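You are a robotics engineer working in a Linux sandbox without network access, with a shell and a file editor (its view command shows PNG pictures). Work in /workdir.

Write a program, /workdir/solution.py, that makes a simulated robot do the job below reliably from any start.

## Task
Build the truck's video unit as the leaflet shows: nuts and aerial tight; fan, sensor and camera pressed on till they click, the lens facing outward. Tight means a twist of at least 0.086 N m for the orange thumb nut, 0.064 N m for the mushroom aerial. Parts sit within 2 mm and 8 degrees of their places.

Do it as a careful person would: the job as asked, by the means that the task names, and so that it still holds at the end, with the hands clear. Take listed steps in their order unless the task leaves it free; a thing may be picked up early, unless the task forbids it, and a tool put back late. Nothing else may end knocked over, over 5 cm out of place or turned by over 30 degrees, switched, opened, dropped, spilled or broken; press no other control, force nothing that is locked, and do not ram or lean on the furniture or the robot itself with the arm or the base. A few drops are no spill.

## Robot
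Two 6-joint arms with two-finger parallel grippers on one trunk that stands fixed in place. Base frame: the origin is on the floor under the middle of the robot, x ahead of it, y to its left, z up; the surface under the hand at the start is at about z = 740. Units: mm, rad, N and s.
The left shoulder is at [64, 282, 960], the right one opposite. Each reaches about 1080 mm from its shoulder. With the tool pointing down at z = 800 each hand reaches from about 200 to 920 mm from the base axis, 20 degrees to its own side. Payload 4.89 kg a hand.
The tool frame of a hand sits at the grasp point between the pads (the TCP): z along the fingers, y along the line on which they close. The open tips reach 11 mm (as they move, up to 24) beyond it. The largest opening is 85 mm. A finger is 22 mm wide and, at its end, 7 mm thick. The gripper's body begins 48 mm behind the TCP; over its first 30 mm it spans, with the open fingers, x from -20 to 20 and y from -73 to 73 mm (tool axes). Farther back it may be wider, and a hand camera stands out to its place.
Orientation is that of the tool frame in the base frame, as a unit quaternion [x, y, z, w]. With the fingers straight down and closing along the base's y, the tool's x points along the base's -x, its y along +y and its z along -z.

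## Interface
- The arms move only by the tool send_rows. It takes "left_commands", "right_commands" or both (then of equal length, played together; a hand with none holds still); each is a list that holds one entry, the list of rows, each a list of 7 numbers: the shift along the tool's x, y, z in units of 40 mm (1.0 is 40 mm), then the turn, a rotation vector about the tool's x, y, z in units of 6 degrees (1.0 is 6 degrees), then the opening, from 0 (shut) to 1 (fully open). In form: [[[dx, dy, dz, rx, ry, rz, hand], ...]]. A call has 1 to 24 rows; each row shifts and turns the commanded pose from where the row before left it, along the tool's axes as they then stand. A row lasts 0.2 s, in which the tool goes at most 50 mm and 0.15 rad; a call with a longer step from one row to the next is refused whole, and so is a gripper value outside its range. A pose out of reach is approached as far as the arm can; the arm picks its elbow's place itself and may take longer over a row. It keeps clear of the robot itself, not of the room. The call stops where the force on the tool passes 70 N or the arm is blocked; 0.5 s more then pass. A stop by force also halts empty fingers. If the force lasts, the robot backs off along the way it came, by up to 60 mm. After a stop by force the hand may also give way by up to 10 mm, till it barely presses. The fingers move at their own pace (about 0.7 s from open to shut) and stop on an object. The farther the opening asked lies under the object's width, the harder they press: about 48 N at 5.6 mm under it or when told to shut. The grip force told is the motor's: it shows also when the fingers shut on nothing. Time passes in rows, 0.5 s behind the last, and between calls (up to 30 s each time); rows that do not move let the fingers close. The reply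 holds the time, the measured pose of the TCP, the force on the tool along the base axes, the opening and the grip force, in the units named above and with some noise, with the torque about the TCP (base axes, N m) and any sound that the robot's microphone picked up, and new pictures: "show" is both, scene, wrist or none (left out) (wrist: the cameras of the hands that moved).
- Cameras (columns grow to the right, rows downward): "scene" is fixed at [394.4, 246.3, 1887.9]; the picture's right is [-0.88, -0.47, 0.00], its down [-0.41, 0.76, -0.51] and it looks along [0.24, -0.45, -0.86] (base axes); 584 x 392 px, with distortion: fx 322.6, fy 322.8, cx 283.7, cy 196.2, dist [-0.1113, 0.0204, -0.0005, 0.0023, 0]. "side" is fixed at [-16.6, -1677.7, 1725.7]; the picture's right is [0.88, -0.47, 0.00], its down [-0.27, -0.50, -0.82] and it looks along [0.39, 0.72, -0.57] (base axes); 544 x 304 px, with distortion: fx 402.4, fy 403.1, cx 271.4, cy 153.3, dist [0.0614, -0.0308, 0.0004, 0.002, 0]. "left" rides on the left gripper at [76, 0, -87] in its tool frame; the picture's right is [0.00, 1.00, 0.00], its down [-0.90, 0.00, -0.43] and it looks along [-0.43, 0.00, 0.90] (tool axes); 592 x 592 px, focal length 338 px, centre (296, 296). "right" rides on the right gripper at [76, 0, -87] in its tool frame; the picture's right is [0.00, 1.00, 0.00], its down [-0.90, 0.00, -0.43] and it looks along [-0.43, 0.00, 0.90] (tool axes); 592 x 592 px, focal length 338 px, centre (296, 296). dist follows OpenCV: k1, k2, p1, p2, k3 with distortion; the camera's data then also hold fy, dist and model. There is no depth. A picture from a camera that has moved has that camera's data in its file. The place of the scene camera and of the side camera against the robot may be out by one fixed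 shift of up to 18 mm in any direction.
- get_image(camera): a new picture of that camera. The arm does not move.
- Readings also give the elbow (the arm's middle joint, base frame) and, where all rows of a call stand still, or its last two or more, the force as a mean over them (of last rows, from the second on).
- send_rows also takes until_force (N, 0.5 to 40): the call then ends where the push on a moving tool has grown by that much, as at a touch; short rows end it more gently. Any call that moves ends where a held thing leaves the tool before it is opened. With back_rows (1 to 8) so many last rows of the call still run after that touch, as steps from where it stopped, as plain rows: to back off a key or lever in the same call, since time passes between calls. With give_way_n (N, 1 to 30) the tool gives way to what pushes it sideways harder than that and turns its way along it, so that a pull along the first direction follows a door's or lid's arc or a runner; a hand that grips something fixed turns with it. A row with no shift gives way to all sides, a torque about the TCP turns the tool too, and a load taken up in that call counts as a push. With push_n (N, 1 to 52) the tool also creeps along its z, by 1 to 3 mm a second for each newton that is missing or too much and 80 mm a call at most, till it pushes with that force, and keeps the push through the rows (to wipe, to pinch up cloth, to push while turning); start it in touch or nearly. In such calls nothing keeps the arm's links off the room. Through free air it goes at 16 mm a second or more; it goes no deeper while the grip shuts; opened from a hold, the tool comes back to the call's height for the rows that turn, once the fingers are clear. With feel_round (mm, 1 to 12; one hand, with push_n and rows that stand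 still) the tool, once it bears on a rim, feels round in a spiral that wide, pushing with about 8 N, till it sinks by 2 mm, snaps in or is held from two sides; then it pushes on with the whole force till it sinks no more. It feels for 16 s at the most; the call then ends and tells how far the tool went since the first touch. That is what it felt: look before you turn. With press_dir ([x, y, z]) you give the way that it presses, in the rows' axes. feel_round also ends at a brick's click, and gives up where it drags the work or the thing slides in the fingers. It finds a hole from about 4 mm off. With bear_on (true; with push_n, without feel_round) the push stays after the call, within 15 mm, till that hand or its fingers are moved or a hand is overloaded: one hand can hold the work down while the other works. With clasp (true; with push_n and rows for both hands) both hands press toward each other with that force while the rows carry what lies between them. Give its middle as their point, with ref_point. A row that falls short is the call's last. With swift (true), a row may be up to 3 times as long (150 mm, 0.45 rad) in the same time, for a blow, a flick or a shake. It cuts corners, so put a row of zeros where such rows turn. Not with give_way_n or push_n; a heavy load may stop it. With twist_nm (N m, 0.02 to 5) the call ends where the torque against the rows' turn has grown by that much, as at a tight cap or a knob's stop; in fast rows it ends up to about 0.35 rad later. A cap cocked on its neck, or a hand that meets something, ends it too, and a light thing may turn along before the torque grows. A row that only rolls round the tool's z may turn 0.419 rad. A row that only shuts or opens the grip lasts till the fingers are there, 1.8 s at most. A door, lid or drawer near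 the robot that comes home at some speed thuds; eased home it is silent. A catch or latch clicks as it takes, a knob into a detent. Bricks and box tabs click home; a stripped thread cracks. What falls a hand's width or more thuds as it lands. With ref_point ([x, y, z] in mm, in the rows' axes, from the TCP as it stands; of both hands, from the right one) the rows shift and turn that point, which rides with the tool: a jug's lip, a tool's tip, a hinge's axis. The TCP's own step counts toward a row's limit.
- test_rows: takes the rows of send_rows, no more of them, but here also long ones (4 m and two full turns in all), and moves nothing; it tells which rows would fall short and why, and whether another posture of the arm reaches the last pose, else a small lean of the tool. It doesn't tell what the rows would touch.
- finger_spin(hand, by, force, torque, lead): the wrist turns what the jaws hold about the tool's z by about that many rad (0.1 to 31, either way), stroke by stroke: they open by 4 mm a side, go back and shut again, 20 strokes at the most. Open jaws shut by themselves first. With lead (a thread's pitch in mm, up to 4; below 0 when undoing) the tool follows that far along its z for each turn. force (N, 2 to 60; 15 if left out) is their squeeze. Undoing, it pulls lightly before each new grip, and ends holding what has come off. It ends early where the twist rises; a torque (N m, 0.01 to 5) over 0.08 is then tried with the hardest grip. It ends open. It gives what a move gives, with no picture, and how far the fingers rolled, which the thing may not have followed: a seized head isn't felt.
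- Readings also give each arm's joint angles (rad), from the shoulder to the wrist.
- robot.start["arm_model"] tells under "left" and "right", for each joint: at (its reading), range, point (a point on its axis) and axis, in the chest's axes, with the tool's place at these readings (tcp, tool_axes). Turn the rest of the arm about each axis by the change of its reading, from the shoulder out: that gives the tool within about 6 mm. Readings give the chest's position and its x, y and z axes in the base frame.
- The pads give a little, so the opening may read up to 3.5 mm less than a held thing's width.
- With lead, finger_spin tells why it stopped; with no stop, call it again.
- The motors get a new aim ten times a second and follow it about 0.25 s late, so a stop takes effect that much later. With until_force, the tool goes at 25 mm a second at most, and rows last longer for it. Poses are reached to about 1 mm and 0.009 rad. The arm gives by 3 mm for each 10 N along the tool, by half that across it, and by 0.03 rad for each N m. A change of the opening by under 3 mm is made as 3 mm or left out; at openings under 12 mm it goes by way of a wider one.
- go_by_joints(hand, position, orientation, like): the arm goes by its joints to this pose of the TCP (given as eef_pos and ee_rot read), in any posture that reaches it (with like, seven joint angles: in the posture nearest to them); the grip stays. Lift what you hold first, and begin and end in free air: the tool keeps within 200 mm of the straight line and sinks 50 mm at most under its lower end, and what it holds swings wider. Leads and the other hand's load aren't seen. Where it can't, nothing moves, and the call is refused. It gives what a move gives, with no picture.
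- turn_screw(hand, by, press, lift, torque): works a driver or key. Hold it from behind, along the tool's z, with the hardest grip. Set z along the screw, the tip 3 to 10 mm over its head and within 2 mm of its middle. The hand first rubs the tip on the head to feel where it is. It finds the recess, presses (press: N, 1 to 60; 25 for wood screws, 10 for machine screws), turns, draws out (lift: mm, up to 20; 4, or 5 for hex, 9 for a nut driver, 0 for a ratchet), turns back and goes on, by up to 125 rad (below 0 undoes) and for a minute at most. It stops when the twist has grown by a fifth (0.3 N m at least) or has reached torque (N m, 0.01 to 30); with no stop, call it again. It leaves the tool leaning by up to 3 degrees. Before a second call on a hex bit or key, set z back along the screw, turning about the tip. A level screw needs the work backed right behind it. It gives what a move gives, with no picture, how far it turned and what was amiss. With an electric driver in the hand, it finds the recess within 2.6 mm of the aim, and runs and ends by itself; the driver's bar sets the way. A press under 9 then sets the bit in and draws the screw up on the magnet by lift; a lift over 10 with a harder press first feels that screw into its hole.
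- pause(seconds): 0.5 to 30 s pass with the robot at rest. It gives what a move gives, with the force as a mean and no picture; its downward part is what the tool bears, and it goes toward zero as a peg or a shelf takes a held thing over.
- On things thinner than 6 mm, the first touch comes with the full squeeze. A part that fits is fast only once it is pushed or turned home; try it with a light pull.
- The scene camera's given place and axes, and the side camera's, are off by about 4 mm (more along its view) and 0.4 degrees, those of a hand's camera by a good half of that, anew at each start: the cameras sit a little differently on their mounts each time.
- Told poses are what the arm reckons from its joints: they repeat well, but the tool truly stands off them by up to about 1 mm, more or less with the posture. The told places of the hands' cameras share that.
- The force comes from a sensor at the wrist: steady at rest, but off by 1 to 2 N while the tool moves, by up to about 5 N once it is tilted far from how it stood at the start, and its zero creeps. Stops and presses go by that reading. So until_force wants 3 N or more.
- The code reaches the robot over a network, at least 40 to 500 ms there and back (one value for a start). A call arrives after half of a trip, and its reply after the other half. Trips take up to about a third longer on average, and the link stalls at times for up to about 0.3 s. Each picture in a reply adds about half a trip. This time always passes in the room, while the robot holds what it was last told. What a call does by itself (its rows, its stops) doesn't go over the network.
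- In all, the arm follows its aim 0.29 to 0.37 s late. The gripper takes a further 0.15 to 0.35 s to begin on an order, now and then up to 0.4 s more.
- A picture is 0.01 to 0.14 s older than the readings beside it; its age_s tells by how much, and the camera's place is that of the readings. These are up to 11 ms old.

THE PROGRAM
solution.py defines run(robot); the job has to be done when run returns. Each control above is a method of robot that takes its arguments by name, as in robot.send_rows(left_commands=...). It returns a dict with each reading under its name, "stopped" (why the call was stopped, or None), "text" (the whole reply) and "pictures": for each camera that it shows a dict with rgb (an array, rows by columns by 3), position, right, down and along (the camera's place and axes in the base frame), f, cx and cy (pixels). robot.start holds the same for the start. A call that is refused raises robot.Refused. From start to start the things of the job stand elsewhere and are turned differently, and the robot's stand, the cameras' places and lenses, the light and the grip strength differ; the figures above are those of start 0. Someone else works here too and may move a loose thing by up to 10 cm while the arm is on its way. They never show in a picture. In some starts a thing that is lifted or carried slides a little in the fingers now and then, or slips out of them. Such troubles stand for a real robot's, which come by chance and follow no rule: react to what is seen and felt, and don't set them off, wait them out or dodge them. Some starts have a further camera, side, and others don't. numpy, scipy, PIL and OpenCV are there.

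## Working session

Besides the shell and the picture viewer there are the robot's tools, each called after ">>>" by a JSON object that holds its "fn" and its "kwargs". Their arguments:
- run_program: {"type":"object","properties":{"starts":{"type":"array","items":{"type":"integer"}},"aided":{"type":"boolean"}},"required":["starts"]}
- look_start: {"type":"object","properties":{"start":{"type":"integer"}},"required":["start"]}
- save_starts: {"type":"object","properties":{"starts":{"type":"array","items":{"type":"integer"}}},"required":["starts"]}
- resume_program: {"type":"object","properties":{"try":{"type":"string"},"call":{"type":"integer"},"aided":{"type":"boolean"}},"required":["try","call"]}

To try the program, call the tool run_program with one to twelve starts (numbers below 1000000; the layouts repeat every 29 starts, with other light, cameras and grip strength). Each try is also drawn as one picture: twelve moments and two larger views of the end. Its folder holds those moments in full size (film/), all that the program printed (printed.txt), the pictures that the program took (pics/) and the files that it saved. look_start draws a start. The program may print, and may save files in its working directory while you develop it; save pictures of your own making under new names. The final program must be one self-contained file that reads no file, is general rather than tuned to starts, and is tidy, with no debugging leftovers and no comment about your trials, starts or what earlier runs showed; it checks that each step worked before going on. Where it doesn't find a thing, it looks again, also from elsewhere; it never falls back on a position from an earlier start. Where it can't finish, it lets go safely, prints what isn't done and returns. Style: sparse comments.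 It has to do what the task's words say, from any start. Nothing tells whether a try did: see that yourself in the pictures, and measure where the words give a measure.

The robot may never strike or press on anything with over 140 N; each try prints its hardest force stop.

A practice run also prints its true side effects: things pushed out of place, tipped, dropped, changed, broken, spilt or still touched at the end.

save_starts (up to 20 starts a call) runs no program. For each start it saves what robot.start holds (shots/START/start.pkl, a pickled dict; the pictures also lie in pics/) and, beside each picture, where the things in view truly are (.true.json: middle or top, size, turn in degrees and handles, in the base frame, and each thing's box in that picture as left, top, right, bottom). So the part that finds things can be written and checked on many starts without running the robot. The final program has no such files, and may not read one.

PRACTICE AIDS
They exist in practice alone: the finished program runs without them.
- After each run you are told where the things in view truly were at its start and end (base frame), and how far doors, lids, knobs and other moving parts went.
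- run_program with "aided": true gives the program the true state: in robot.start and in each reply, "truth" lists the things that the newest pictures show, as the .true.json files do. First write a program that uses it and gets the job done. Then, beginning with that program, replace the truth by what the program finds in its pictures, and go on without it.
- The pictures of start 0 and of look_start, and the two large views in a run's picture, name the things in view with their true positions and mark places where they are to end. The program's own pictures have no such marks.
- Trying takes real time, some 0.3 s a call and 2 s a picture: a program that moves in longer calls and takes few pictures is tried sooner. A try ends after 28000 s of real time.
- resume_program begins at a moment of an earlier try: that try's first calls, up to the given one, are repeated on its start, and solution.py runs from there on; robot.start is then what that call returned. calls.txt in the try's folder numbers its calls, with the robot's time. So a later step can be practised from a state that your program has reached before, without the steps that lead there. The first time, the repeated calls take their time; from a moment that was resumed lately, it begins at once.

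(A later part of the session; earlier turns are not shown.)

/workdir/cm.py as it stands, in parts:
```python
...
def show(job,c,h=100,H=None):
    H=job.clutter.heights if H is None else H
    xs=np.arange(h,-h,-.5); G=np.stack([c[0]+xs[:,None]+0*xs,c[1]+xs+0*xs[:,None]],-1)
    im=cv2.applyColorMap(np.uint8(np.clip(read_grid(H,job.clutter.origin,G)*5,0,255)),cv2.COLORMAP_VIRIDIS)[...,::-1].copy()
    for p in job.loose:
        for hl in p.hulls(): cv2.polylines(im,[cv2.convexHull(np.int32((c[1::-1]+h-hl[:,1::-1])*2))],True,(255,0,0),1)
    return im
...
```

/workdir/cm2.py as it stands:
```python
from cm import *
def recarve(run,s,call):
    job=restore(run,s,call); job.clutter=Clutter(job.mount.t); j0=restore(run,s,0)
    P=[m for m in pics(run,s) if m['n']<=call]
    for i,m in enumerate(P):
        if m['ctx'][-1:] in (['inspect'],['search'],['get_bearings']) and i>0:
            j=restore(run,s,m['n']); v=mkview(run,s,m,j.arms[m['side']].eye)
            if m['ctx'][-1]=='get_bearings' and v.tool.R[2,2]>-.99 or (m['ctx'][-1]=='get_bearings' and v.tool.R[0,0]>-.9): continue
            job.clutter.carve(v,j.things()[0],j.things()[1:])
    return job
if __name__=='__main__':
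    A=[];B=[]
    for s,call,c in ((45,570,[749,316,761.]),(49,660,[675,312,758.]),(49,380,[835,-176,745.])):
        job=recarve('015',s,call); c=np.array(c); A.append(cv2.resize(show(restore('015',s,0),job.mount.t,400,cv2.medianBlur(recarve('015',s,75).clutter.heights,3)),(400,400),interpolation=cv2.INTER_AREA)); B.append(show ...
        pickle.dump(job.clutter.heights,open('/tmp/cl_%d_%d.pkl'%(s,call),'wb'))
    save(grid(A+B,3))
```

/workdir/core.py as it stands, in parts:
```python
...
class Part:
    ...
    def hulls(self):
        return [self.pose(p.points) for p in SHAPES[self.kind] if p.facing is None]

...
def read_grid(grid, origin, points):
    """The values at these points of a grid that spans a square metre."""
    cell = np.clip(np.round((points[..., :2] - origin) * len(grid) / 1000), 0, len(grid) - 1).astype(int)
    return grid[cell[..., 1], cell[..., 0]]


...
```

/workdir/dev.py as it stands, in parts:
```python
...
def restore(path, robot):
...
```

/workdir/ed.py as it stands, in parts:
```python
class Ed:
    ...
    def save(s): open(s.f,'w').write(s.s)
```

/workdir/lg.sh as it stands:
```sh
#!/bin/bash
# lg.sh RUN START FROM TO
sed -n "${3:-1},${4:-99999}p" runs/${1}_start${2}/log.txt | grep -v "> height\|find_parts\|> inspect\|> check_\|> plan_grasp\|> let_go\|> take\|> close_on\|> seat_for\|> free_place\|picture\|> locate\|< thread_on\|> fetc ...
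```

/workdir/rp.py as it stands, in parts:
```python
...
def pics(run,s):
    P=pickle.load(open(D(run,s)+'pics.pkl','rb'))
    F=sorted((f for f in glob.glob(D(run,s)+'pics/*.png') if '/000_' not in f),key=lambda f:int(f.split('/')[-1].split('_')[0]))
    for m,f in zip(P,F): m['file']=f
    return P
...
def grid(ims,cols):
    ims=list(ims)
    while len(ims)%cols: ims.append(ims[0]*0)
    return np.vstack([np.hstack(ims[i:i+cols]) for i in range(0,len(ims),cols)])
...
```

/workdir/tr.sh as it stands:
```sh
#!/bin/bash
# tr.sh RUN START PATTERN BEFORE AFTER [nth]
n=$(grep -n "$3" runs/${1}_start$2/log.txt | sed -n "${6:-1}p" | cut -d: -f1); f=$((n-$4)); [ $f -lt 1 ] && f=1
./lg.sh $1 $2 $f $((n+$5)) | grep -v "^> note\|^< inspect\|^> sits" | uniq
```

```bash
cd /workdir && cat p1_vision.py
```

```text
"""Builds the truck's video unit: finds the parts with the hand cameras, stacks them on the mount, tightens and presses them."""
from collections import namedtuple

import cv2
import numpy as np
from scipy.spatial.transform import Rotation

cv2.setNumThreads(1)

EX, EY, EZ = np.eye(3)
DOWN = np.diag([-1., 1., -1.])
TABLE_Z = 740.
BOARD = np.array([500., 224., 6.])
PLATE = np.array([156., 64., 5.])
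LENS = np.array([76., 0., -87.])


# ---------------------------------------------------------------- geometry

def rot(v):
    return cv2.Rodrigues(np.asarray(v, float))[0]


def rotvec(R):
    return Rotation.from_matrix(R).as_rotvec()


def nearest_rotation(matrix):
    u, _, v = np.linalg.svd(matrix)
    return u @ v


def about(axis, degrees):
    return rot(axis * np.radians(degrees))


def unit(v):
    return v / max(np.linalg.norm(v), 1e-9)


def angle(a, b):
    return np.degrees(np.arccos(np.clip(unit(a) @ unit(b), -1, 1)))


def swing(a, b):
    """The least rotation that takes direction a to direction b."""
    return about(unit(np.cross(a, b)), angle(a, b))


def apart(a, b):
    """The distance as seen from above."""
    return np.hypot(*(a - b)[:2])


def heading(v):
    return np.degrees(np.arctan2(v[1], v[0]))


class Pose:
    def __init__(self, R, t):
        self.R, self.t = np.array(R, float), np.array(t, float)

    def __call__(self, points):
        return np.asarray(points, float) @ self.R.T + self.t

    def __mul__(self, other):
        return Pose(self.R @ other.R, self(other.t))

    def inv(self):
        return Pose(self.R.T, -self.R.T @ self.t)

    def shifted(self, v):
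        return Pose(self.R, self.t + v)

    def turned(self, R, pivot):
        return Pose(R @ self.R, pivot + R @ (self.t - pivot))


def ring(r, z, x=0., y=0., n=28):
    a = np.arange(n) * 2 * np.pi / n
    return np.c_[x + r * np.cos(a), y + r * np.sin(a), np.full(n, z)]


def lathe(*profile, x=0., y=0.):
    return np.vstack([ring(r * 1.004, z, x, y) for r, z in profile])


def box(xs, ys, zs):
    return np.array([(x, y, z) for x in xs for y in ys for z in zs], float)


def slab(lx, ly, r, *zs):
    corner = ring(r, 0, n=12)
    flat = np.vstack([corner + [sx * (lx / 2 - r), sy * (ly / 2 - r), 0] for sx in (-1, 1) for sy in (-1, 1)])
    flat = flat[cv2.convexHull(flat[:, :2].astype(np.float32), returnPoints=False)[:, 0]]
    return np.vstack([flat + z * EZ for z in zs])


def tip_z(opening):
    """How far the finger tips reach beyond the TCP."""
    return np.sqrt(57.5 ** 2 - (opening / 2 - 5.5) ** 2) - 33.2


def hand_hulls(opening):
    w, t = opening / 2, tip_z(opening)
    elbow = 62 + .13 * opening
    finger = [box((-11, 11), (w, w + 7), (t - 38, t)),
              box((-8, 8), (w + 5, w + 12.5), (t - 40, t - 6)),
              np.vstack([box((-15, 15), (w, w + 13), [t - 36]), box((-19, 19), (.3 * w, 24), [-80])]),
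              np.vstack([box((-14, 14), (w + 5, w + 29), [t - 42]), box((-19, 19), (24, elbow), (-57 - .25 * opening, -80))])]
    return finger + [h * [1, -1, 1] for h in finger] + [box((-19, 19), (-40, 40), (-46, -80))]


# ---------------------------------------------------------------- the parts, each from convex pieces, origin under its middle

Piece = namedtuple('Piece', 'points colour facing', defaults=[None])
STUDS = [(-20, -20), (20, 20), (-20, 20), (20, -20)]


def bores(r, *zs):
    return [Piece(ring(r, z), 'hole', EZ if z else -EZ) for z in zs]


def circuit(colour, block, top):
    eyes = [Piece(ring(4.5, 2, x, y), 'gold', EZ) for x, y in STUDS]
    return [Piece(slab(52, 52, 3, 0, 2), colour), Piece(box((-block, block), (-block, block), (2, top)), None)] + eyes


def camera_pieces():
    def forward(points):
        return points[:, [2, 1, 0]] * [-1, 1, 1] + 18 * EZ

    body = box((-10, 10), (-12, 12), (0, 28))
    faces = [Piece(body[(body - 14 * EZ) @ n > 0], 'crease', n) for n in (EZ, -EZ, EY, -EY)]
    holes = [Piece(ring(2.3, 0, 0, y), 'hole', -EZ) for y in (-6, 6)]
    return [Piece(body, 'white'), Piece(forward(lathe((6.75, 10), (6.75, 19.5))), 'jet'), Piece(forward(ring(4.8, 19.5)), 'crease', -EX)] + faces + holes


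SHAPES = {
    'grommet': [Piece(lathe((5.75, 0), (5.75, 10)), 'red')] + bores(2.15, 0, 10),
    'standoff': [Piece(lathe((5, 0), (5, 14)), 'brass')] + bores(2.2, 0, 14),
    'nut': [Piece(lathe((8, 3), (8, 20)), 'orange'), Piece(lathe((5.25, 0), (5.25, 3)), 'orange')] + bores(2.2, 0, 20),
    'aerial': [Piece(lathe((7, 48), (11, 51.5), (11, 63.5), (7.5, 67)), 'red'), Piece(lathe((4, 10), (4, 48)), 'black'),
               Piece(lathe((7, 0), (7, 10)), 'brass')],
    'green board': circuit('green', 9, 13),
    'purple board': circuit('purple', 12, 12),
    'fan': [Piece(lathe((16, 0), (16, 11)), 'dark'), Piece(ring(14.35, 11), 'hole', EZ), Piece(ring(6.1, 11), 'crease', EZ)],
    'sensor': [Piece(lathe((12, 8), (12, 10), (11.3, 11.4), (9.2, 12.6), (6, 13.5), (2.5, 14)), 'brass'),
               Piece(lathe((12, 0), (12, 8)), 'black')],
    'camera': camera_pieces(),
    'plate': [Piece(slab(*PLATE[:2], 4, 0), 'blue', EZ)],
}
WHITE_CHIPS = {
    'green board': [(-17.5, -4), (-18.4, 0), (0, -16.2), (0, 18), (4, 18), (12, 18.2), (18, -12), (16.7, -8), (16.4, 12)],
    'purple board': [(-19, -4), (-18.4, 0), (-17.6, 4), (-19.3, 8), (-18.2, 12), (-12, -18.7), (0, -18), (12, -18.5),
                     (-4, 19), (0, 18.2), (4, 17.8), (8, 17.6), (16.7, 4)],
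}
HEIGHT = {kind: max(p.points[:, 2].max() for p in pieces) for kind, pieces in SHAPES.items()}


class Part:
    def __init__(self, kind, pose, score=0.):
        self.kind, self.pose, self.score, self.flat = kind, pose, score, False

    @property
    def middle(self):
        return self.pose(EZ * HEIGHT[self.kind] / 2)

    @property
    def axis(self):
        return self.pose.R[:, 2]

    def hulls(self):
        return [self.pose(p.points) for p in SHAPES[self.kind] if p.facing is None]

    def lowest(self):
        return min(h[:, 2].min() for h in self.hulls())

    def highest(self):
        return max(h[:, 2].max() for h in self.hulls())

    def overlaps(self, other):
        if self.kind == other.kind:
            return np.linalg.norm(self.middle - other.middle) < .8 * np.ptp(SHAPES[self.kind][0].points[:, 0])
        return any(np.linalg.norm(self.middle - h.mean(0)) < 6 for h in other.hulls())

    def within(self, frame):
        return Part(self.kind, frame * self.pose, self.score)


# ---------------------------------------------------------------- pictures

COLOURS = ['red', 'orange', 'brass', 'green', 'purple', 'blue', 'black', 'dark', 'jet', 'white', 'wood']


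def tones(rgb, wood):
    """Two log colour ratios and the log brightness, each against the wooden board."""
    r, g, b = np.moveaxis(np.log(np.maximum(rgb, 0) + np.float32(4)), -1, 0)
    return r - g - wood[0], g - b - wood[1], g - wood[2]


def likeness(colour, a, b, light):
    least = np.minimum
    margin = {
        'red': lambda: least(a - .4, .6 * (a - .25) - b),
        'orange': lambda: least(least(a - .16 - .13 * b, .5 * (b - .45 * (a - .05))), a - .2),
        'brass': lambda: least(least(.6 * (b - .2 + np.clip(light - .3, 0, .3)), .2 + .14 * b - a), a + .2),
        'gold': lambda: least(a + .22, b + .25),
        'green': lambda: least(-.3 - a, b + .22),
        'purple': lambda: least(-.52 - b, a + .22),
        'blue': lambda: least(least(-.25 - a, -.22 - b), .3 * (light + 1.3)),
        'black': lambda: least(.3 * (-.75 - light), .2 - np.maximum(abs(a + .1), .7 * abs(b + .25))),
        'dark': lambda: .3 * (-.65 - light),
        'jet': lambda: .3 * (-1.25 - light - np.maximum(a, 0)),
        'white': lambda: least(.3 * (light + .9), .14 - np.maximum(abs(a + .13), abs(b + .25))),
        'wood': lambda: least(.11 - abs(a - .02), .16 - abs(b - .02)),
    }[colour]()
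    return np.clip(.5 + 8 * margin, 0, 1)


class Eye:
    """What is known of one hand camera: its offset on its mount and the board's colour in it."""

    def __init__(self):
        self.offset = np.zeros(6)
        self.wood = np.float32([.18, .36, 4.85])


class View:
    def __init__(self, picture, eye, tool, opening):
        self.rgb = cv2.GaussianBlur(np.asarray(picture['rgb']), (0, 0), .6)
        self.eye, self.tool, self.opening, self.f = eye, tool, opening, picture['f']
        self.centre = np.array([picture['cx'], picture['cy']]) - .5
        self.told = Pose(nearest_rotation(np.c_[picture['right'], picture['down'], picture['along']]), picture['position'])
        self.bits = None
        self.aim()

    def aim(self):
        self.pose = self.told * Pose(rot(self.eye.offset[3:]), self.eye.offset[:3])
        hidden = self.cover([self.tool(h) for h in hand_hulls(self.opening)], 2)
        hidden[:3] = hidden[-3:] = hidden[:, :3] = hidden[:, -3:] = 1
        self.hidden = hidden

    def project(self, points):
        d = (points - self.pose.t) @ self.pose.R
        return self.centre + self.f * d[..., :2] / np.maximum(d[..., 2:], 5)

    def depth(self, point):
        return (point - self.pose.t) @ self.pose.R[:, 2]

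    def at_height(self, pixels, z):
        p = (np.asarray(pixels, float) - self.centre) / self.f
        ray = np.concatenate([p, np.ones_like(p[..., :1])], -1) @ self.pose.R.T
        return self.pose.t + ray * ((z - self.pose.t[2]) / np.minimum(ray[..., 2:], -1e-3))

    def cover(self, hulls, grow=0):
        mask = np.zeros(self.rgb.shape[:2], np.uint8)
        for h in hulls:
            cv2.fillConvexPoly(mask, cv2.convexHull(np.int32(np.round(self.project(h) * 8))), 1, shift=3)
        return cv2.dilate(mask, np.ones((2 * grow + 1,) * 2, np.uint8))

    def sees(self, pixels, hidden=None):
        p = np.clip(np.round(pixels).astype(int), 0, np.array(self.hidden.shape[::-1]) - 1)
        return (self.hidden if hidden is None else hidden)[p[..., 1], p[..., 0]] == 0

    def share(self, colour, points, glare=256):
        """The share of the points in sight that fall on that colour, or on a glare of that brightness."""
        pixels = self.project(points)
        where = tuple(np.round(pixels[self.sees(pixels)]).astype(int).T[::-1])
        return (self.mask(colour, where) | (self.rgb[where].max(-1) >= glare)).sum() / max(len(where[0]), 1)

    def sample(self, pixels):
        p = np.float32(pixels)
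        return np.float32(cv2.remap(self.rgb, p[..., 0], p[..., 1], cv2.INTER_CUBIC, borderMode=cv2.BORDER_REPLICATE))

    def mask(self, colour, where=np.s_[:]):
        if self.bits is None:
            all_tones = tones(np.float32(self.rgb), self.eye.wood)
            self.bits = sum(np.uint16(likeness(c, *all_tones) > .5) << i for i, c in enumerate(COLOURS))
        return self.bits[where] & (1 << COLOURS.index(colour)) > 0

    def rate(self, points, normals):
        """Pixels moved along the normals for each millimetre that the points move."""
        d = (points - self.pose.t) @ self.pose.R
        return (np.c_[normals, -(normals * d[:, :2]).sum(1) / d[:, 2]] * (self.f / d[:, 2:])) @ self.pose.R.T


# ---------------------------------------------------------------- fitting shapes to edges

def in_front(piece, other, eye):
    between = piece.points.mean(0) - other.points.mean(0)
    k = np.argmax(abs(between))
    return np.sign(between[k]) * eye[k] > (np.sign(between[k]) * piece.points[:, k]).min()


def outline(pieces, pose, view, hidden=None):
    """Yields each piece with the points and picture normals of its visible outline."""
    eye = pose.inv()(view.pose.t)
    shown = []
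    for piece in pieces:
        if piece.facing is not None and unit(eye - piece.points.mean(0)) @ piece.facing < .25:
            continue
        points = pose(piece.points)
        pixels = view.project(points)
        order = cv2.convexHull(np.float32(pixels), returnPoints=False)[:, 0]
        points, pixels = points[order], pixels[order]
        edge = np.roll(pixels, -1, 0) - pixels
        length = np.hypot(*edge.T) + 1e-9
        shown.append((piece, points, pixels, length, edge[:, ::-1] * [1, -1] / length[:, None]))
    for piece, points, _, length, normals in shown:
        if piece.colour is None:
            continue
        ends = np.cumsum(length)
        count = int(np.clip(ends[-1] / 2.5, 12, 48 + ends[-1] / 12))
        s = (np.arange(count) + .5) * ends[-1] / count
        k = np.searchsorted(ends, s)
        back = ((ends[k] - s) / length[k])[:, None]
        spots = points[k] * back + points[(k + 1) % len(points)] * (1 - back)
        pixels = view.project(spots)
        keep = view.sees(pixels, hidden)
        for other, _, corners, _, sides in shown:
            if other is piece or other.facing is not None or (piece.facing is not None and other is pieces[0]):
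                continue
            if other.colour == piece.colour or not in_front(piece, other, eye):
                keep &= (pixels @ sides.T - (corners * sides).sum(1)).max(1) > .8
        if keep.any():
            yield piece, spots[keep], normals[k][keep]


def edges(view, colour, spots, normals, span):
    """How far along each normal the colour's edge lies, in pixels, and how clear it is."""
    steps = np.arange(-span - 3, span + 3.1, .5)
    rgb = view.sample(view.project(spots)[:, None] + normals[:, None] * steps[:, None])
    a, b, light = tones(rgb, view.eye.wood)
    slope = np.linalg.norm(rgb[:, 6:-4] - rgb[:, 4:-6], axis=2) / np.sqrt(rgb[:, 5:-5].mean(2) + 20)
    here, before, after = slope[:, 1:-1], slope[:, :-2], slope[:, 2:]

    def inside(v):
        return (v[:, 1:-11] + v[:, 3:-9]) / 2

    def outside(v):
        return (v[:, 9:-3] + v[:, 11:-1]) / 2

    if colour == 'hole':
        bright = np.log(rgb.max(2) + 4)
        step = np.clip((outside(bright) - inside(bright)) * 3, 0, 1)
    elif colour == 'crease':
        step = np.full(here.shape, .5)
    else:
        like = likeness(colour, a, b, light)
        step = inside(like) * (1 - (.3 if colour == 'white' else .9) * outside(like))
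    clear = (.03 + step) * here / (here + 1) * ((here >= before) & (here > after))
    best = (clear * np.sqrt(here) * np.exp(-.5 * (steps[6:-6] / span) ** 2)).argmax(1)
    pick = np.arange(len(best)), best
    bend = np.minimum(before[pick] - 2 * here[pick] + after[pick], -1e-6)
    return steps[6:-6][best] + np.clip(.25 * (before[pick] - after[pick]) / bend, -.3, .3), clear[pick]


def matches(kind, pose, view, span, riders=()):
    """Outline points, their picture rates, edge offsets, weights, and which of them bound a solid."""
    rows, hidden = [], view.hidden
    for part in [r.within(pose) for r in sorted(riders, key=Part.highest, reverse=True)] + [Part(kind, pose)]:
        for piece, spots, normals in outline(SHAPES[part.kind], part.pose, view, hidden):
            if riders and piece.colour in ('hole', 'gold'):
                continue
            offset, weight = edges(view, piece.colour, spots, normals, span)
            rate = view.rate(spots, normals)
            if part.kind == 'plate':
                weight *= rate[:, 2] > -.1  # where its side shows, the edge is double
            rows.append((spots, rate, offset, weight, np.full(len(spots), piece.colour not in ('hole', 'crease', 'gold'))))
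        if riders:
            hidden = hidden | view.cover(part.hulls(), 2)
    return [np.concatenate(c) for c in zip(*rows)]


def fit(kind, pose, views, shift=(8, 8, 4), turn=(25, 25, 25), axes=np.eye(3), spans=(6, 4, 3, 2, 2), riders=()):
    """Draws a shape onto its edges in the views; shift (mm) and turn (degrees) say how freely along the given axes."""
    frame = np.kron(np.eye(2), axes)
    prior = np.zeros((7, 7))
    prior[:6, :6] = frame @ np.diag(1 / np.r_[shift, np.radians(turn)] ** 2) @ frame.T
    prior[6, 6] = 1 / .15 ** 2
    part, total = Part(kind, pose), np.zeros(7)
    for span in spans:
        found = [m for m in (matches(kind, part.pose, v, span, riders) for v in views) if m]
        if not found:
            return Part(kind, pose)
        spots, rate, offset, weight, solid = (np.concatenate(c) for c in zip(*found))
        J = np.c_[rate, np.cross(spots - part.middle, rate), solid]
        offset, step = offset - solid * total[6], np.zeros(7)
        for scale in (.7 * span, .4 * span, .25 * span):
            w = weight / (1 + ((offset - J @ step) / scale) ** 2) ** 2
            step = np.linalg.solve((J.T * w) @ J + prior, (J.T * w) @ offset - prior @ total)
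        total += step
        part.pose = part.pose.turned(rot(step[3:6]), part.middle).shifted(step[:3])
        part.score = (weight * np.exp(-.5 * ((offset - J @ step) / .6) ** 2)).sum() / (len(weight) + 8)
    return part


# ---------------------------------------------------------------- finding the parts

# the colour that gives a part away, and that patch's least and greatest area (mm2)
CLUES = {
    'green board': ('green', 1000, 3600), 'purple board': ('purple', 1000, 3600), 'aerial': ('red', 220, 700),
    'fan': ('black', 500, 1700), 'sensor': ('brass', 270, 750), 'camera': ('jet', 30, 330),
    'nut': ('orange', 130, 520), 'grommet': ('red', 55, 280), 'standoff': ('brass', 35, 260),
}
SPACERS = ('grommet', 'standoff')
ROUND = SPACERS + ('nut', 'aerial')
DISCS = ('fan', 'sensor')


def patches(view, mask, z, streak=0):
    """The middle, area and long direction of each patch of a mask, as if it lay at height z; streaks that thin (mm) are cut off."""
    mask = np.uint8(mask)
    for operation, size in ((cv2.MORPH_OPEN, 3), (cv2.MORPH_CLOSE, 3), (cv2.MORPH_OPEN, int(streak * view.f / (view.pose.t[2] - z)) | 1)):
        mask = cv2.morphologyEx(mask, operation, np.ones((size, size), np.uint8))
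    for contour in cv2.findContours(mask, cv2.RETR_EXTERNAL, cv2.CHAIN_APPROX_SIMPLE)[0]:
        pixels = cv2.convexHull(contour)[:, 0]
        flat = np.float32(view.at_height(pixels, z)[:, :2])
        middle, size, yaw = cv2.minAreaRect(flat)
        yield np.r_[middle, z], cv2.contourArea(flat), yaw + 90 * (size[1] > size[0])


def guesses(kind, view, spot, yaw, level):
    """Poses in which a part resting at that level could show its telling colour at that spot of the view."""
    def put(R, anchor):
        part = Part(kind, Pose(R, -R @ np.array(anchor, float)))
        return part.pose.shifted(view.at_height(view.project(spot), level - part.lowest()))

    middle = EZ * HEIGHT[kind] / 2
    if 'board' in kind:
        return [put(about(EZ, yaw), (0, 0, 2))]
    if kind in DISCS:
        return [put(about(EZ, a) @ about(EY, lean), 1.3 * middle) for lean, a in [(0, 0)] + [(20, a) for a in range(0, 360, 45)]]
    if kind == 'camera':
        leans = [about(EY, a) for a in (-45, -22, 0, 22, 45, 68, 90, 158, 180)] + [about(EX, a) for a in (-90, -45, -22, 22, 45, 90)]
        return [put(about(EZ, a) @ lean, (-15, 0, 18)) for a in range(0, 360, 15) for lean in leans]
    if kind == 'aerial':
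        return [put(about(EZ, a) @ about(EY, resting_tilt(kind)), (0, 0, 57)) for a in range(0, 360, 6)] + [put(np.eye(3), (0, 0, 60))]
    leans = [(90, a) for a in range(0, 360 if kind == 'nut' else 180, 45)] + [(55, a) for a in range(0, 360, 45) if kind == 'nut']
    return [put(about(EZ, a) @ about(EY, lean), middle) for lean, a in [(0, 0)] + leans]


def colour_match(kind, pose, views):
    """How well the pieces' places in the views coincide with patches of their colours, from 0 to 1."""
    solids = [p for p in SHAPES[kind] if p.facing is None]
    both, either = np.zeros((2, len(solids)))
    for view in views:
        eye = pose.inv()(view.pose.t)
        pixels = [view.project(pose(p.points)) for p in solids]
        every = np.vstack(pixels)
        low = np.clip(every.min(0) - 4, 0, None).astype(int)
        window = np.s_[low[1]:max(int(every[:, 1].max()) + 5, 0), low[0]:max(int(every[:, 0].max()) + 5, 0)]
        seen = view.hidden[window] == 0
        if not seen.any():
            continue
        label = np.zeros(seen.shape, np.uint8)
        for i in sorted(range(len(solids)), key=lambda i: sum(in_front(solids[i], o, eye) for o in solids if o is not solids[i])):
            cv2.fillConvexPoly(label, cv2.convexHull(np.int32(pixels[i] - low + .5)), i + 1)
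        for i, piece in enumerate(solids):
            if piece.colour:
                mine = np.isin(label, [k + 1 for k, p in enumerate(solids) if p.colour == piece.colour]) & seen
                shown = view.mask(piece.colour, window) & seen
                both[i] += (mine & shown).sum()
                either[i] += (mine | shown & (piece.colour != 'white')).sum()
    return np.mean((both / np.maximum(either, 1))[[p.colour is not None for p in solids]])


def rated(part, views):
    part.score *= colour_match(part.kind, part.pose, views) ** .5
    return part


def fit_best(kind, poses, views):
    """The best of the fits that start from these poses; its score joins edges and colours."""
    if len(poses) > 20:
        match = np.array([colour_match(kind, p, views) for p in poses])
        poses = [poses[i] for i in np.argsort(-match)[:3 if kind == 'aerial' else 160] if match[i] > .3] or poses[:1]
    rounds = [(160, (12, 8)), (24, (9, 6, 4))] if kind == 'camera' else [(24, (7, 5, 3))]
    tries = [Part(kind, p) for p in poses]
    for count, spans in rounds + [(3, (4, 3, 2, 2))]:
        tries = sorted((rated(fit(kind, p.pose, views, (8, 8, 6), spans=spans), views) for p in tries[:count]), key=lambda p: -p.score)
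    return tries[0]


def resting_tilt(kind):
    """The angle between the vertical and the axis of a round part that lies on its side."""
    return 86.5 if kind == 'aerial' else 90


def lay_flat(part, views, level):
    """The part refitted as resting squarely at that level, where the pictures allow that."""
    tilt = angle(part.axis, EZ)
    rest = 0 if tilt < 45 or part.kind not in ROUND else resting_tilt(part.kind)
    if part.kind in SPACERS and tilt > 135:
        rest = 180
    if abs(tilt - rest) > (10 if part.kind in SPACERS + ('nut',) else 6):
        return part
    flat = Part(part.kind, part.pose.turned(about(unit(np.cross(EZ, part.axis)), rest - tilt), part.middle))
    sight = part.middle - np.mean([v.pose.t for v in views], 0)
    if abs(level - flat.lowest()) > 4:
        return part
    flat = fit(part.kind, flat.pose.shifted(sight * (level - flat.lowest()) / sight[2]), views, (3, 3, .01), (.01, .01, 10), spans=(4, 3, 2, 2))
    flat.flat = True
    return flat if rated(flat, views).score > .75 * part.score else part


def best_views(views, spot, count=3):
    around = spot + ring(9, 0, n=6)
    usable = [v for v in views if v.sees(v.project(around)).sum() >= 4]
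    return sorted(usable, key=lambda v: np.linalg.norm(v.pose.t - spot) + 40 * (~v.sees(v.project(around))).sum())[:count]


def distinct(parts):
    return [p for p in parts if not any(q.score > p.score and p.overlaps(q) for q in parts)]


def find_parts(views, wanted, known, kinds, levels=(TABLE_Z + 3,)):
    """All loose parts that the views show at spots for which wanted(spot) holds; known hulls are passed over."""
    taken = [v.cover(known, 2) | v.hidden for v in views]
    parts = []
    for kind in kinds:
        colour, smallest, largest = CLUES[kind]
        z, tried = np.mean(levels) + (18 if kind == 'camera' else 8), []
        while True:
            spots = [(v, spot, yaw) for v, used in zip(views, taken)
                     for spot, area, yaw in patches(v, v.mask(colour) & (used == 0), z, 6 * (kind == 'fan'))
                     if smallest < area < largest and wanted(spot) and all(np.linalg.norm(spot - t) > 4 for t in tried)]
            if not spots:
                break
            view, spot, yaw = min(spots, key=lambda s: np.linalg.norm(s[1] - s[0].pose.t))
            tried.append(spot)
            near = best_views(views, spot)
            if not near:
                continue
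            part = max((fit_best(kind, guesses(kind, view, spot, yaw, level), near) for level in levels), key=lambda p: p.score)
            if part.score > .18 and min(levels) - 8 < part.lowest() < max(levels) + 13:
                parts.append(part)
                for v, used in zip(views, taken):
                    used |= v.cover(part.hulls(), 2)
    return distinct(parts)


def square_up(part, views):
    """Turns a board's frame by quarters till its white chips lie as in the leaflet."""
    chips = np.array([(x, y, 2) for x, y in WHITE_CHIPS[part.kind]])

    def whiteness(pose):
        pixels = [view.project(pose(chips)) for view in views]
        return np.concatenate([np.log(v.sample(p[None])[0].min(1).clip(8))[v.sees(p)] for v, p in zip(views, pixels)] + [[3]]).mean()

    part.pose = max((part.pose * Pose(about(EZ, a), np.zeros(3)) for a in range(0, 360, 90)), key=whiteness)


# ---------------------------------------------------------------- the mount; its x points to the rear, its origin is on the plate

JACK = (62, 17)
PINS = [(*STUDS[0], 40), (*STUDS[1], 40), (*STUDS[2], 33.3), (*STUDS[3], 33.3), (-58, -6, 8), (-58, 6, 8), (58, -17, 7.5)]
FITTINGS = [lathe((1.8, 0), (1.8, h), x=x, y=y) for x, y, h in PINS] + [lathe((6, 0), (6, 12), x=JACK[0], y=JACK[1])]
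PEGS = [(side * x, -75, 3) for side in (-1, 1) for x in (95, 135, 175, 215)] + [(205, 70, 5)]
FIXTURE = ([slab(*BOARD[:2], 6, -11, -5), slab(*PLATE[:2], 4, -5, 0)] + [lathe((2, -5), (2, h), x=x, y=y) for x, y, h in PEGS]
           + [box((sx * 64, sx * 84.5), (sy * 18, sy * 38.5), (-5, 1)) for sx in (-1, 1) for sy in (-1, 1)])


def find_mount(view):
    """The blue plate that has the board all round it, or None."""
    z = TABLE_Z + BOARD[2] + PLATE[2]
    around = np.vstack([box(np.linspace(-70, 70, 12), (-50, 50), [-5]), box((-97, 97), np.linspace(-30, 30, 5), [-5])])
    for spot, area, yaw in patches(view, view.mask('blue') & (view.hidden == 0), z):
        pose = Pose(about(EZ, yaw), spot)
        if .75 < area / (PLATE[0] * PLATE[1]) < 1.3 and view.share('wood', pose(around)) > .6:
            return fit('plate', pose, [view], shift=(8, 8, 2), turn=(.01, .01, 10), spans=(8, 5, 3)).pose


def learn_wood(eye, mount, views):
    points = mount(box(np.arange(-120, 121, 4), np.r_[-100:-45:4, 48:102:4], [-5]))
    seen = np.vstack([v.sample(v.project(points)[None])[0][v.sees(v.project(points))] for v in views])
    eye.wood = np.median(tones(seen, np.zeros(3)), 1).astype(np.float32)
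    for view in views:
        view.bits = None


def calibrate(eye, mount, views):
    """Solves for the plate's pose and the camera's offset on the hand together; returns the plate's pose."""
    sigma = np.r_[20, 20, 5, .2, [2.5] * 3, [.004] * 3, .3, [.25] * 3 * len(views)]
    total = np.zeros(len(sigma))
    for span in (12, 9, 6, 4, 3, 2, 2):
        rows = []
        for i, view in enumerate(views):
            found = matches('plate', mount, view, span)
            if found:
                spots, rate, offset, weight, _ = found
                J = np.zeros((len(spots), len(sigma)))
                J[:, :3] = J[:, 11 + 3 * i:14 + 3 * i] = rate
                J[:, 3] = np.cross(spots - mount.t, rate)[:, 2]
                J[:, 4:7] = -rate @ view.pose.R
                J[:, 7:10] = -np.cross(spots - view.pose.t, rate) @ view.pose.R
                J[:, 10] = 1
                rows.append((J, offset - J[:, 10:] @ total[10:], weight))
        J, offset, weight = (np.concatenate(c) for c in zip(*rows))
        step = np.zeros(len(sigma))
        for scale in (span, .5 * span, .25 * span):
            w = weight / (1 + ((offset - J @ step) / scale) ** 2) ** 2
            step = np.linalg.solve((J.T * w) @ J + np.diag(sigma ** -2), (J.T * w) @ offset - total / sigma ** 2)
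        total += step
        mount = mount.turned(rot(EZ * step[3]), mount.t).shifted(step[:3])
        eye.offset = eye.offset + step[4:10]
        for view in views:
            view.aim()
    jack = ring(3.5, 4, *JACK)
    ends = [mount, mount * Pose(about(EZ, 180), np.zeros(3))]
    return max(ends, key=lambda m: sum(v.share('brass', m(jack)) for v in views))
```

```bash
cd /workdir && ./tr.sh 016 36 'TROUBLE' 40 60 | cut -c1-260
```

```text
#378 t511.4 right=1 -> [543.8, 75.7, 829.4] F[-0.2, -0.1, -0.3] w22.9 
#379 t512.3 right=1 -> [545.0, 75.8, 830.7] F[-0.4, -0.5, -0.9] w22.9 
#380 t513.8 right=4 until_force=5 -> [544.9, 75.9, 818.4] F[0.0, -0.1, -0.4] w22.9 
#381 t515.1 right=1 -> [544.9, 75.8, 818.4] F[0.3, -0.6, -0.6] w16.0 
#382 t518.2 right=12 push_n=5 twist_nm=0.086 -> [545.3, 75.6, 817.9] F[-1.7, -1.7, 5.5] w16.0 T[-0.04, 0.03, 0.03] 
#383 t520.0 right=1 -> [545.3, 75.5, 817.9] F[0.1, -0.3, -0.7] w22.9 
#384 t520.9 right=1 -> [544.5, 75.3, 818.0] F[0.1, -0.6, -0.4] w22.9 
#385 t584.9 finger_spin hand=right by=18 force=30 torque=0.1505 lead=0.5 -> [544.6, 74.9, 817.7] F[-0.2, -0.5, -1.0] w24.8 T[0.06, -0.04, 0.0] fingers rolled: 16.755 | strokes: 6
#386 t585.8 right=1 -> [544.6, 74.9, 817.7] F[0.3, -0.6, -1.0] w24.8 
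#387 t586.7 right=1 -> [544.2, 75.7, 818.7] F[-0.3, -0.2, -1.1] w24.8 
#388 t587.6 right=1 -> [545.3, 75.9, 817.4] F[-0.2, -0.2, -0.8] w24.8 
#389 t588.5 right=1 -> [544.5, 75.6, 818.4] F[-0.7, -0.2, -0.9] w24.8 
#390 t651.3 finger_spin hand=right by=18 force=30 torque=0.1505 lead=0.5 -> [544.4, 76.1, 818.8] F[0.2, -0.8, -1.2] w24.8 T[0.12, 0.04, 0.01] fingers rolled: 15.708 | strokes: 6
#391 t652.2 right=1 -> [544.4, 76.0, 817.6] F[-0.1, -0.7, -1.3] w24.8 
#392 t653.1 right=1 -> [545.6, 75.4, 817.6] F[-0.7, -0.6, -0.6] w24.8 
#393 t654.0 right=1 -> [544.6, 75.1, 817.4] F[-1.1, -0.7, -0.8] w24.8 
#394 t679.0 finger_spin hand=right by=18 force=30 torque=0.1505 lead=0.5 -> [545.0, 75.1, 817.5] F[0.5, 0.4, -0.8] w24.5 T[-0.07, 0.09, 0.01] fingers rolled: 1.815 | strokes: 3 | stopped: the twist at the wrist rose to the torque 
#395 t679.9 right=1 -> [545.0, 75.1, 817.5] F[0.5, -0.2, -0.8] w24.5 
#396 t692.2 finger_spin hand=right by=3 force=30 torque=0.1505 lead=0.5 -> [545.1, 75.2, 819.0] F[-0.3, -0.5, -0.8] w24.5 T[0.07, -0.04, -0.01] fingers rolled: 0.017 | strokes: 2 | stopped: the twist at the wrist rose to the torqu
CHECKPOINT call 396 step 11 t692 cpu 40
> install [11]
#397 t693.3 right=2 -> [544.9, 75.1, 853.0] F[0.4, -1.1, -0.4] w24.5 
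#398 t696.6 right=12 -> [674.9, -278.6, 866.8] F[-0.2, -1.0, -1.6] w84.8 
#401 t698.7 right=1 -> [674.8, -278.4, 871.8] F[0.0, -0.1, -1.7] w84.8 
#402 t699.8 right=2 -> [704.9, -209.7, 850.6] F[-0.1, -1.2, -1.1] w84.8 
< note [<nut 673.7 -210.9 748.0 ax[-0.99 0.15 -0. ] s0.44 low740.0>]
< locate <nut 673.7 -210.9 748.0 ax[-0.99 0.15 -0. ] s0.44 low740.0> truth [674.0, -211.0, 748.0] tilt 90 yaw -99.0
< plan_grasp G(P(670.2 -203.0 766.3|z[ 0.05 -0.13 -0.99] h110) w23.883 cost44.3 risk14.0)
#405 t705.1 right=2 -> [704.6, -209.9, 880.3] F[-0.3, -1.3, -1.5] w84.8 
#406 t706.6 right=4 -> [670.9, -202.3, 863.3] F[0.5, -1.1, -1.0] w30.8 
#407 t708.3 right=16 until_force=5 -> [671.6, -202.5, 846.8] F[0.2, -0.4, -0.2] w30.8 stopped in row 6 (right hand): TOUCH
!!! TROUBLE the hand met something near the nut
> recover []
#408 t709.2 right=1 -> [671.5, -202.5, 846.9] F[-0.2, -0.2, -0.6] w30.8 
CHECKPOINT call 408 step 11 t709 cpu 43
> install [11]
> search [nut]
#409 t710.1 right=1 -> [670.9, -202.7, 862.3] F[0.1, -0.9, -1.9] w30.8 
#410 t712.8 right=10 -> [661.6, -250.8, 906.6] F[0.7, -0.4, -1.7] w85.1 
#413 t716.2 right=3 -> [694.5, -161.5, 891.6] F[-0.2, -0.8, -1.2] w85.1 
< note [<nut 674.9 -211.1 747.3 ax[-0.96 0.13 -0.26] s0.26 low737.0>]
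#416 t725.5 right=1 -> [694.0, -160.7, 895.3] F[0.1, 0.0, -1.2] w85.1 
#417 t726.5 right=2 -> [742.5, -211.6, 850.6] F[0.1, -0.7, -0.7] w85.1 
#420 t728.6 right=1 -> [742.4, -211.3, 855.2] F[-0.6, -0.2, -1.5] w85.1 
#421 t729.8 right=2 -> [674.1, -181.0, 850.2] F[0.2, -1.3, -1.2] w85.1 
< note [<nut 674.1 -210.7 748.0 ax[-0.99 0.13 0. ] s0.40 low740.0>]
< locate <nut 674.1 -210.7 748.0 ax[-0.99 0.13 0. ] s0.40 low740.0> truth [674.0, -211.0, 748.0] tilt 90 yaw -98.0
< plan_grasp G(P(671.7 -213.5 768.8|z[ 0.02 0.15 -0.99] h172) w16 cost43.5 risk26.3)
#424 t737.1 right=2 -> [674.6, -180.8, 877.8] F[-0.2, -0.7, -1.6] w85.1 
#425 t738.9 right=2 -> [670.7, -216.6, 866.5] F[-0.2, 0.1, -0.8] w22.9 
#426 t742.8 right=16 until_force=5 -> [670.3, -216.2, 786.9] F[0.0, -1.0, -1.3] w22.9 
#427 t743.7 right=1 -> [670.2, -216.0, 787.0] F[0.2, -1.0, -1.1] w22.9 
#428 t744.6 right=1 -> [671.5, -215.7, 787.1] F[0.1, -1.0, -0.3] w22.9 
#429 t746.5 right=7 until_force=4 -> [672.1, -214.2, 777.3] F[-1.0, -0.7, -0.5] w22.9 stopped in row 7 (right hand): TOUCH
!!! TROUBLE the fingers met something over the nut
> recover []
#430 t748.0 right=4 -> [671.5, -215.4, 838.7] F[-0.1, -0.6, -1.3] w22.9 
CHECKPOINT call 430 step 11 t748 cpu 54
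> install [11]
> search [nut]
#431 t749.1 right=2 -> [671.4, -215.0, 866.2] F[-0.9, -1.3, -1.6] w22.9 
#432 t750.8 right=2 -> [662.2, -256.6, 918.2] F[-0.4, -0.8, -1.1] w85.1 
#435 t753.5 right=3 -> [694.3, -166.1, 890.3] F[-0.2, -0.7, -1.1] w85.1 
< note [<nut 673.8 -209.4 747.3 ax[-0.98 -0.02 -0.2 ] s0.30 low737.5>]
#438 t764.4 right=1 -> [694.5, -166.3, 895.8] F[0.0, -1.1, -1.9] w85.1 
#439 t766.3 right=6 -> [721.6, -257.8, 850.5] F[0.5, -0.5, -1.1] w85.1 
#442 t768.4 right=1 -> [721.3, -257.8, 855.0] F[0.2, -1.0, -2.4] w85.1 
#443 t769.5 right=2 -> [694.1, -189.1, 850.0] F[-0.3, -1.0, -1.5] w85.1 
< note [<nut 673.4 -209.5 748.0 ax[-1. -0. 0.] s0.44 low740.0>]
```

```bash
cd /workdir && awk '/step 11/{f=1} f' runs/016_start36/log.txt | grep -E "plan_grasp|TROUBLE|TOUCH|locate|close_on" | cut -c1-200; cat cm.py; ls runs/016_start36; cat t7.py
```

```text
  > locate [nut]
  < locate <nut 673.7 -210.9 748.0 ax[-0.99  0.15 -0.  ] s0.44 low740.0> truth [674.0, -211.0, 748.0] tilt 90 yaw -99.0
   > plan_grasp [<nut 673.7 -210.9 748.0 ax[-0.99  0.15 -0.  ] s0.44 low740.0>, []]
   < plan_grasp G(P(670.2 -203.0 766.3|z[ 0.05 -0.13 -0.99] h110) w23.883 cost44.3 risk14.0)
      #407 t708.3  right=16 until_force=5 -> [671.6, -202.5, 846.8] F[0.2, -0.4, -0.2] w30.8 stopped in row 6 (right hand): TOUCH
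!!! TROUBLE the hand met something near the nut
  > locate [nut]
  < locate <nut 674.1 -210.7 748.0 ax[-0.99  0.13  0.  ] s0.40 low740.0> truth [674.0, -211.0, 748.0] tilt 90 yaw -98.0
   > plan_grasp [<nut 674.1 -210.7 748.0 ax[-0.99  0.13  0.  ] s0.40 low740.0>, [G(P(670.2 -203.0 766.3|z[ 0.05 -0.13 -0.99] h110) w23.883 cost44.3 risk14.0)]]
   < plan_grasp G(P(671.7 -213.5 768.8|z[ 0.02  0.15 -0.99] h172) w16 cost43.5 risk26.3)
   > close_on [<nut 674.1 -210.7 748.0 ax[-0.99  0.13  0.  ] s0.40 low740.0>, G(P(671.7 -213.5 768.8|z[ 0.02  0.15 -0.99] h172) w16 cost43.5 risk26.3), 18.90]
      #429 t746.5  right=7 until_force=4 -> [672.1, -214.2, 777.3] F[-1.0, -0.7, -0.5] w22.9 stopped in row 7 (right hand): TOUCH
!!! TROUBLE the fingers met something over the nut
  > locate [nut]
  < locate <nut 673.4 -209.5 748.0 ax[-1. -0.  0.] s0.44 low740.0> truth [673.0, -210.0, 748.0] tilt 90 yaw -91.0
   > plan_grasp [<nut 673.4 -209.5 748.0 ax[-1. -0.  0.] s0.44 low740.0>, [G(P(670.2 -203.0 766.3|z[ 0.05 -0.13 -0.99] h110) w23.883 cost44.3 risk14.0), G(P(671.7 -213.5 768.8|z[ 0.02  0.15 -0.99] h17
   < plan_grasp G(P(671.3 -207.2 769.8|z[-0.07  0.12 -0.99] h120) w23.9442 cost44.5 risk11.2)
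      #448 t782.2  right=16 until_force=5 -> [671.2, -208.3, 849.1] F[-0.8, -0.9, 0.3] w31.1 stopped in row 5 (right hand): TOUCH
!!! TROUBLE the hand met something near the nut
  > locate [nut]
  < locate <nut 673.5 -209.4 748.0 ax[-1.   -0.01  0.  ] s0.45 low740.0> truth [673.0, -210.0, 748.0] tilt 90 yaw -91.0
   > plan_grasp [<nut 673.5 -209.4 748.0 ax[-1.   -0.01  0.  ] s0.45 low740.0>, [G(P(670.2 -203.0 766.3|z[ 0.05 -0.13 -0.99] h110) w23.883 cost44.3 risk14.0), G(P(671.7 -213.5 768.8|z[ 0.02  0.15 -0.9
   < plan_grasp G(P(673.5 -206.8 766.5|z[ 0.   -0.14 -0.99] h91) w20 cost51.2 risk20.5)
      #466 t817.1  right=16 until_force=5 -> [672.3, -205.9, 847.4] F[-0.4, -0.8, 0.8] w27.2 stopped in row 5 (right hand): TOUCH
!!! TROUBLE the hand met something near the nut
  > locate [nut]
  < locate <nut 673.7 -209.3 748.0 ax[-1.  0.  0.] s0.36 low740.0> truth [673.0, -210.0, 748.0] tilt 90 yaw -91.0
   > plan_grasp [<nut 673.7 -209.3 748.0 ax[-1.  0.  0.] s0.36 low740.0>, [G(P(670.2 -203.0 766.3|z[ 0.05 -0.13 -0.99] h110) w23.883 cost44.3 risk14.0), G(P(671.7 -213.5 768.8|z[ 0.02  0.15 -0.99] h17
   < plan_grasp G(P(665.7 -211.4 769.7|z[ 0.   0.1 -1. ] h180) w16 cost55.6 risk23.6)
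   > close_on [<nut 673.7 -209.3 748.0 ax[-1.  0.  0.] s0.36 low740.0>, G(P(665.7 -211.4 769.7|z[ 0.   0.1 -1. ] h180) w16 cost55.6 risk23.6), 17.18]
      #488 t860.7  right=6 until_force=4 -> [666.5, -212.9, 786.6] F[0.7, -1.1, -1.6] w22.9 stopped in row 3 (right hand): TOUCH
!!! TROUBLE the fingers met something over the nut
  > locate [nut]
  < locate <nut 673.7 -209.1 748.0 ax[-1.   -0.02  0.  ] s0.34 low740.0> truth [673.0, -210.0, 748.0] tilt 90 yaw -90.0
   > plan_grasp [<nut 673.7 -209.1 748.0 ax[-1.   -0.02  0.  ] s0.34 low740.0>, [G(P(670.2 -203.0 766.3|z[ 0.05 -0.13 -0.99] h110) w23.883 cost44.3 risk14.0), G(P(671.7 -213.5 768.8|z[ 0.02  0.15 -0.9
   < plan_grasp G(P(669.3 -198.2 767.2|z[ 0.09 -0.26 -0.96] h110) w23.1914 cost58.3 risk7.6)
      #506 t896.4  right=12 until_force=5 -> [669.1, -197.9, 845.2] F[0.4, -0.1, -0.9] w30.1 stopped in row 2 (right hand): TOUCH
!!! TROUBLE the hand met something near the nut
  > locate [nut]
  < locate <nut 673.5 -209.7 748.0 ax[-1.   -0.01  0.  ] s0.42 low740.0> truth [673.0, -210.0, 748.0] tilt 90 yaw -90.0
   > plan_grasp [<nut 673.5 -209.7 748.0 ax[-1.   -0.01  0.  ] s0.42 low740.0>, [G(P(670.2 -203.0 766.3|z[ 0.05 -0.13 -0.99] h110) w23.883 cost44.3 risk14.0), G(P(671.7 -213.5 768.8|z[ 0.02  0.15 -0.9
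   < plan_grasp G(P(665.5 -214.9 769.0|z[-0.    0.24 -0.97] h-179) w16 cost64.1 risk24.6)
   > close_on [<nut 673.5 -209.7 748.0 ax[-1.   -0.01  0.  ] s0.42 low740.0>, G(P(665.5 -214.9 769.0|z[-0.    0.24 -0.97] h-179) w16 cost64.1 risk24.6), 19.93]
      #526 t932.3  right=7 until_force=4 -> [665.6, -220.0, 786.0] F[-1.2, -0.1, 0.6] w22.9 stopped in row 3 (right hand): TOUCH
!!! TROUBLE the fingers met something over the nut
from rp import *
import sys
def show(job,c,h=100,H=None):
    H=job.clutter.heights if H is None else H
    xs=np.arange(h,-h,-.5); G=np.stack([c[0]+xs[:,None]+0*xs,c[1]+xs+0*xs[:,None]],-1)
    im=cv2.applyColorMap(np.uint8(np.clip(read_grid(H,job.clutter.origin,G)*5,0,255)),cv2.COLORMAP_VIRIDIS)[...,::-1].copy()
    for p in job.loose:
        for hl in p.hulls(): cv2.polylines(im,[cv2.convexHull(np.int32((c[1::-1]+h-hl[:,1::-1])*2))],True,(255,0,0),1)
    return im
if __name__=='__main__':
    ims=[]
    for s,call,c in ((45,570,[749,316,761.]),(49,660,[675,312,758.]),(49,380,[835,-176,745.])):
        job=restore('015',s,call); c=np.array(c); ims.append(show(job,c))
    for s,call,c in ((45,560,[749,316,761.]),(49,650,[675,312,758.]),(49,318,[835,-176,745.])):
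        m=[m for m in pics('015',s) if m['n']<=call][-2]; v=mkview('015',s,m)
        xs=np.arange(100,-100,-.5); G=np.stack([c[0]+xs[:,None]+0*xs,c[1]+xs+0*xs[:,None],np.full((400,400),760.)],-1)
        ims.append(np.uint8(np.clip(v.sample(v.project(G))*1.3,0,255)))
    save(grid(ims,3))
calls.txt
ck_118.z
ck_142.z
ck_167.z
ck_193.z
ck_217.z
ck_254.z
ck_280.z
ck_308.z
ck_332.z
ck_396.z
ck_408.z
ck_430.z
ck_449.z
ck_467.z
ck_489.z
ck_507.z
ck_66.z
ck_93.z
film
film.png
log.txt
pics
pics.pkl
printed.txt
solution.py
from cm2 import *
import time
def g(x): return x and 'at%s z%s y%s w%.1f floor%s cost%.1f risk%.1f'%(np.round(x.pose.t,1),np.round(x.pose.R[:,2],2),np.round(x.pose.R[:,1],2),x.grip.width,x.grip.floor,x.cost,x.risk)
ims=[]
for s,call,kind in ((45,570,'camera'),(49,660,'camera'),(49,380,'standoff'),(36,395,'standoff')):
    job=recarve('015',s,call); job.failed=[]
    p=[p for p in job.loose if p.kind==kind][0]
    if s==36:
        V=[mkview('015',s,m) for m in pics('015',s)[-2:]]; job.close_views=lambda spot:V
        p=job.inspect(p.middle,kind)[0]; print(p.middle,p.axis,p.score,p.flat)
    shun=[]
    for k in range(3):
        t=time.time(); x=plan_grasp(job.arm,p,job.room(without=p),shun); shun.append(x); print(s,np.round(p.middle),g(x),'%.1fs'%(time.time()-t))
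        m=[m for m in pics('015',s) if m['n']<=call and 'inspect' in m['ctx']][-2]; v=mkview('015',s,m); u=v.project(p.middle); h=50*338/v.depth(p.middle)
        im=cropat(np.uint8(np.clip(v.rgb*1.3,0,255)),u,h,300).copy()
        if x:
            H=x.pose(hand_points(x.grip.width,x.grip.width+SPARE)[:FINGERS]); H=H[H[:,2]<778]; H[:,2]=np.maximum(H[:,2],775 if s!=36 else 763)
            for q in (v.project(H)-u)*150/h+150: cv2.circle(im,tuple(np.int32(q)),1,(0,255,255),-1)
        ims.append(im)
save(grid([ims[i+3*j] for i in range(3) for j in range(4)],4))
```

```bash
cd /workdir && cat > /tmp/a.py <<'E'
from cm import *
job=restore('016',36,396)
c=np.array([674,-260,748.])
a=show(job,c,h=150); 
H=job.clutter.heights
def show2(job,c,h):
    xs=np.arange(h,-h,-.5); G=np.stack([c[0]+xs[:,None]+0*xs,c[1]+xs+0*xs[:,None]],-1)
    im=cv2.applyColorMap(np.uint8(np.clip(read_grid(job.clutter.heights,job.clutter.origin,G)*2.5,0,255)),cv2.COLORMAP_VIRIDIS)[...,::-1].copy()
    for p in job.loose:
        for hl in p.hulls(): cv2.polylines(im,[cv2.convexHull(np.int32((c[1::-1]+h-hl[:,1::-1])*2))],True,(255,0,0),1)
    return im
a=show2(job,c,148); b=show2(restore('016',36,507),c,148)
P=[m for m in pics('016',36) if 396<m['n']<425]
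V=[cv2.imread(m['file'])[...,::-1] for m in P]
save(grid([a,b,V[0],V[1],V[2],V[3]],3))
print([m['n'] for m in P])
E
PYTHONPATH=. python /tmp/a.py
```

```text
Traceback (most recent call last):
  File "/tmp/a.py", line 1, in <module>
    from cm import *
  File "/workdir/cm.py", line 1, in <module>
    from rp import *
  File "/workdir/rp.py", line 1, in <module>
    import pickle,zlib,glob,cv2,numpy as np,os,re
ModuleNotFoundError: No module named 'cv2'
```

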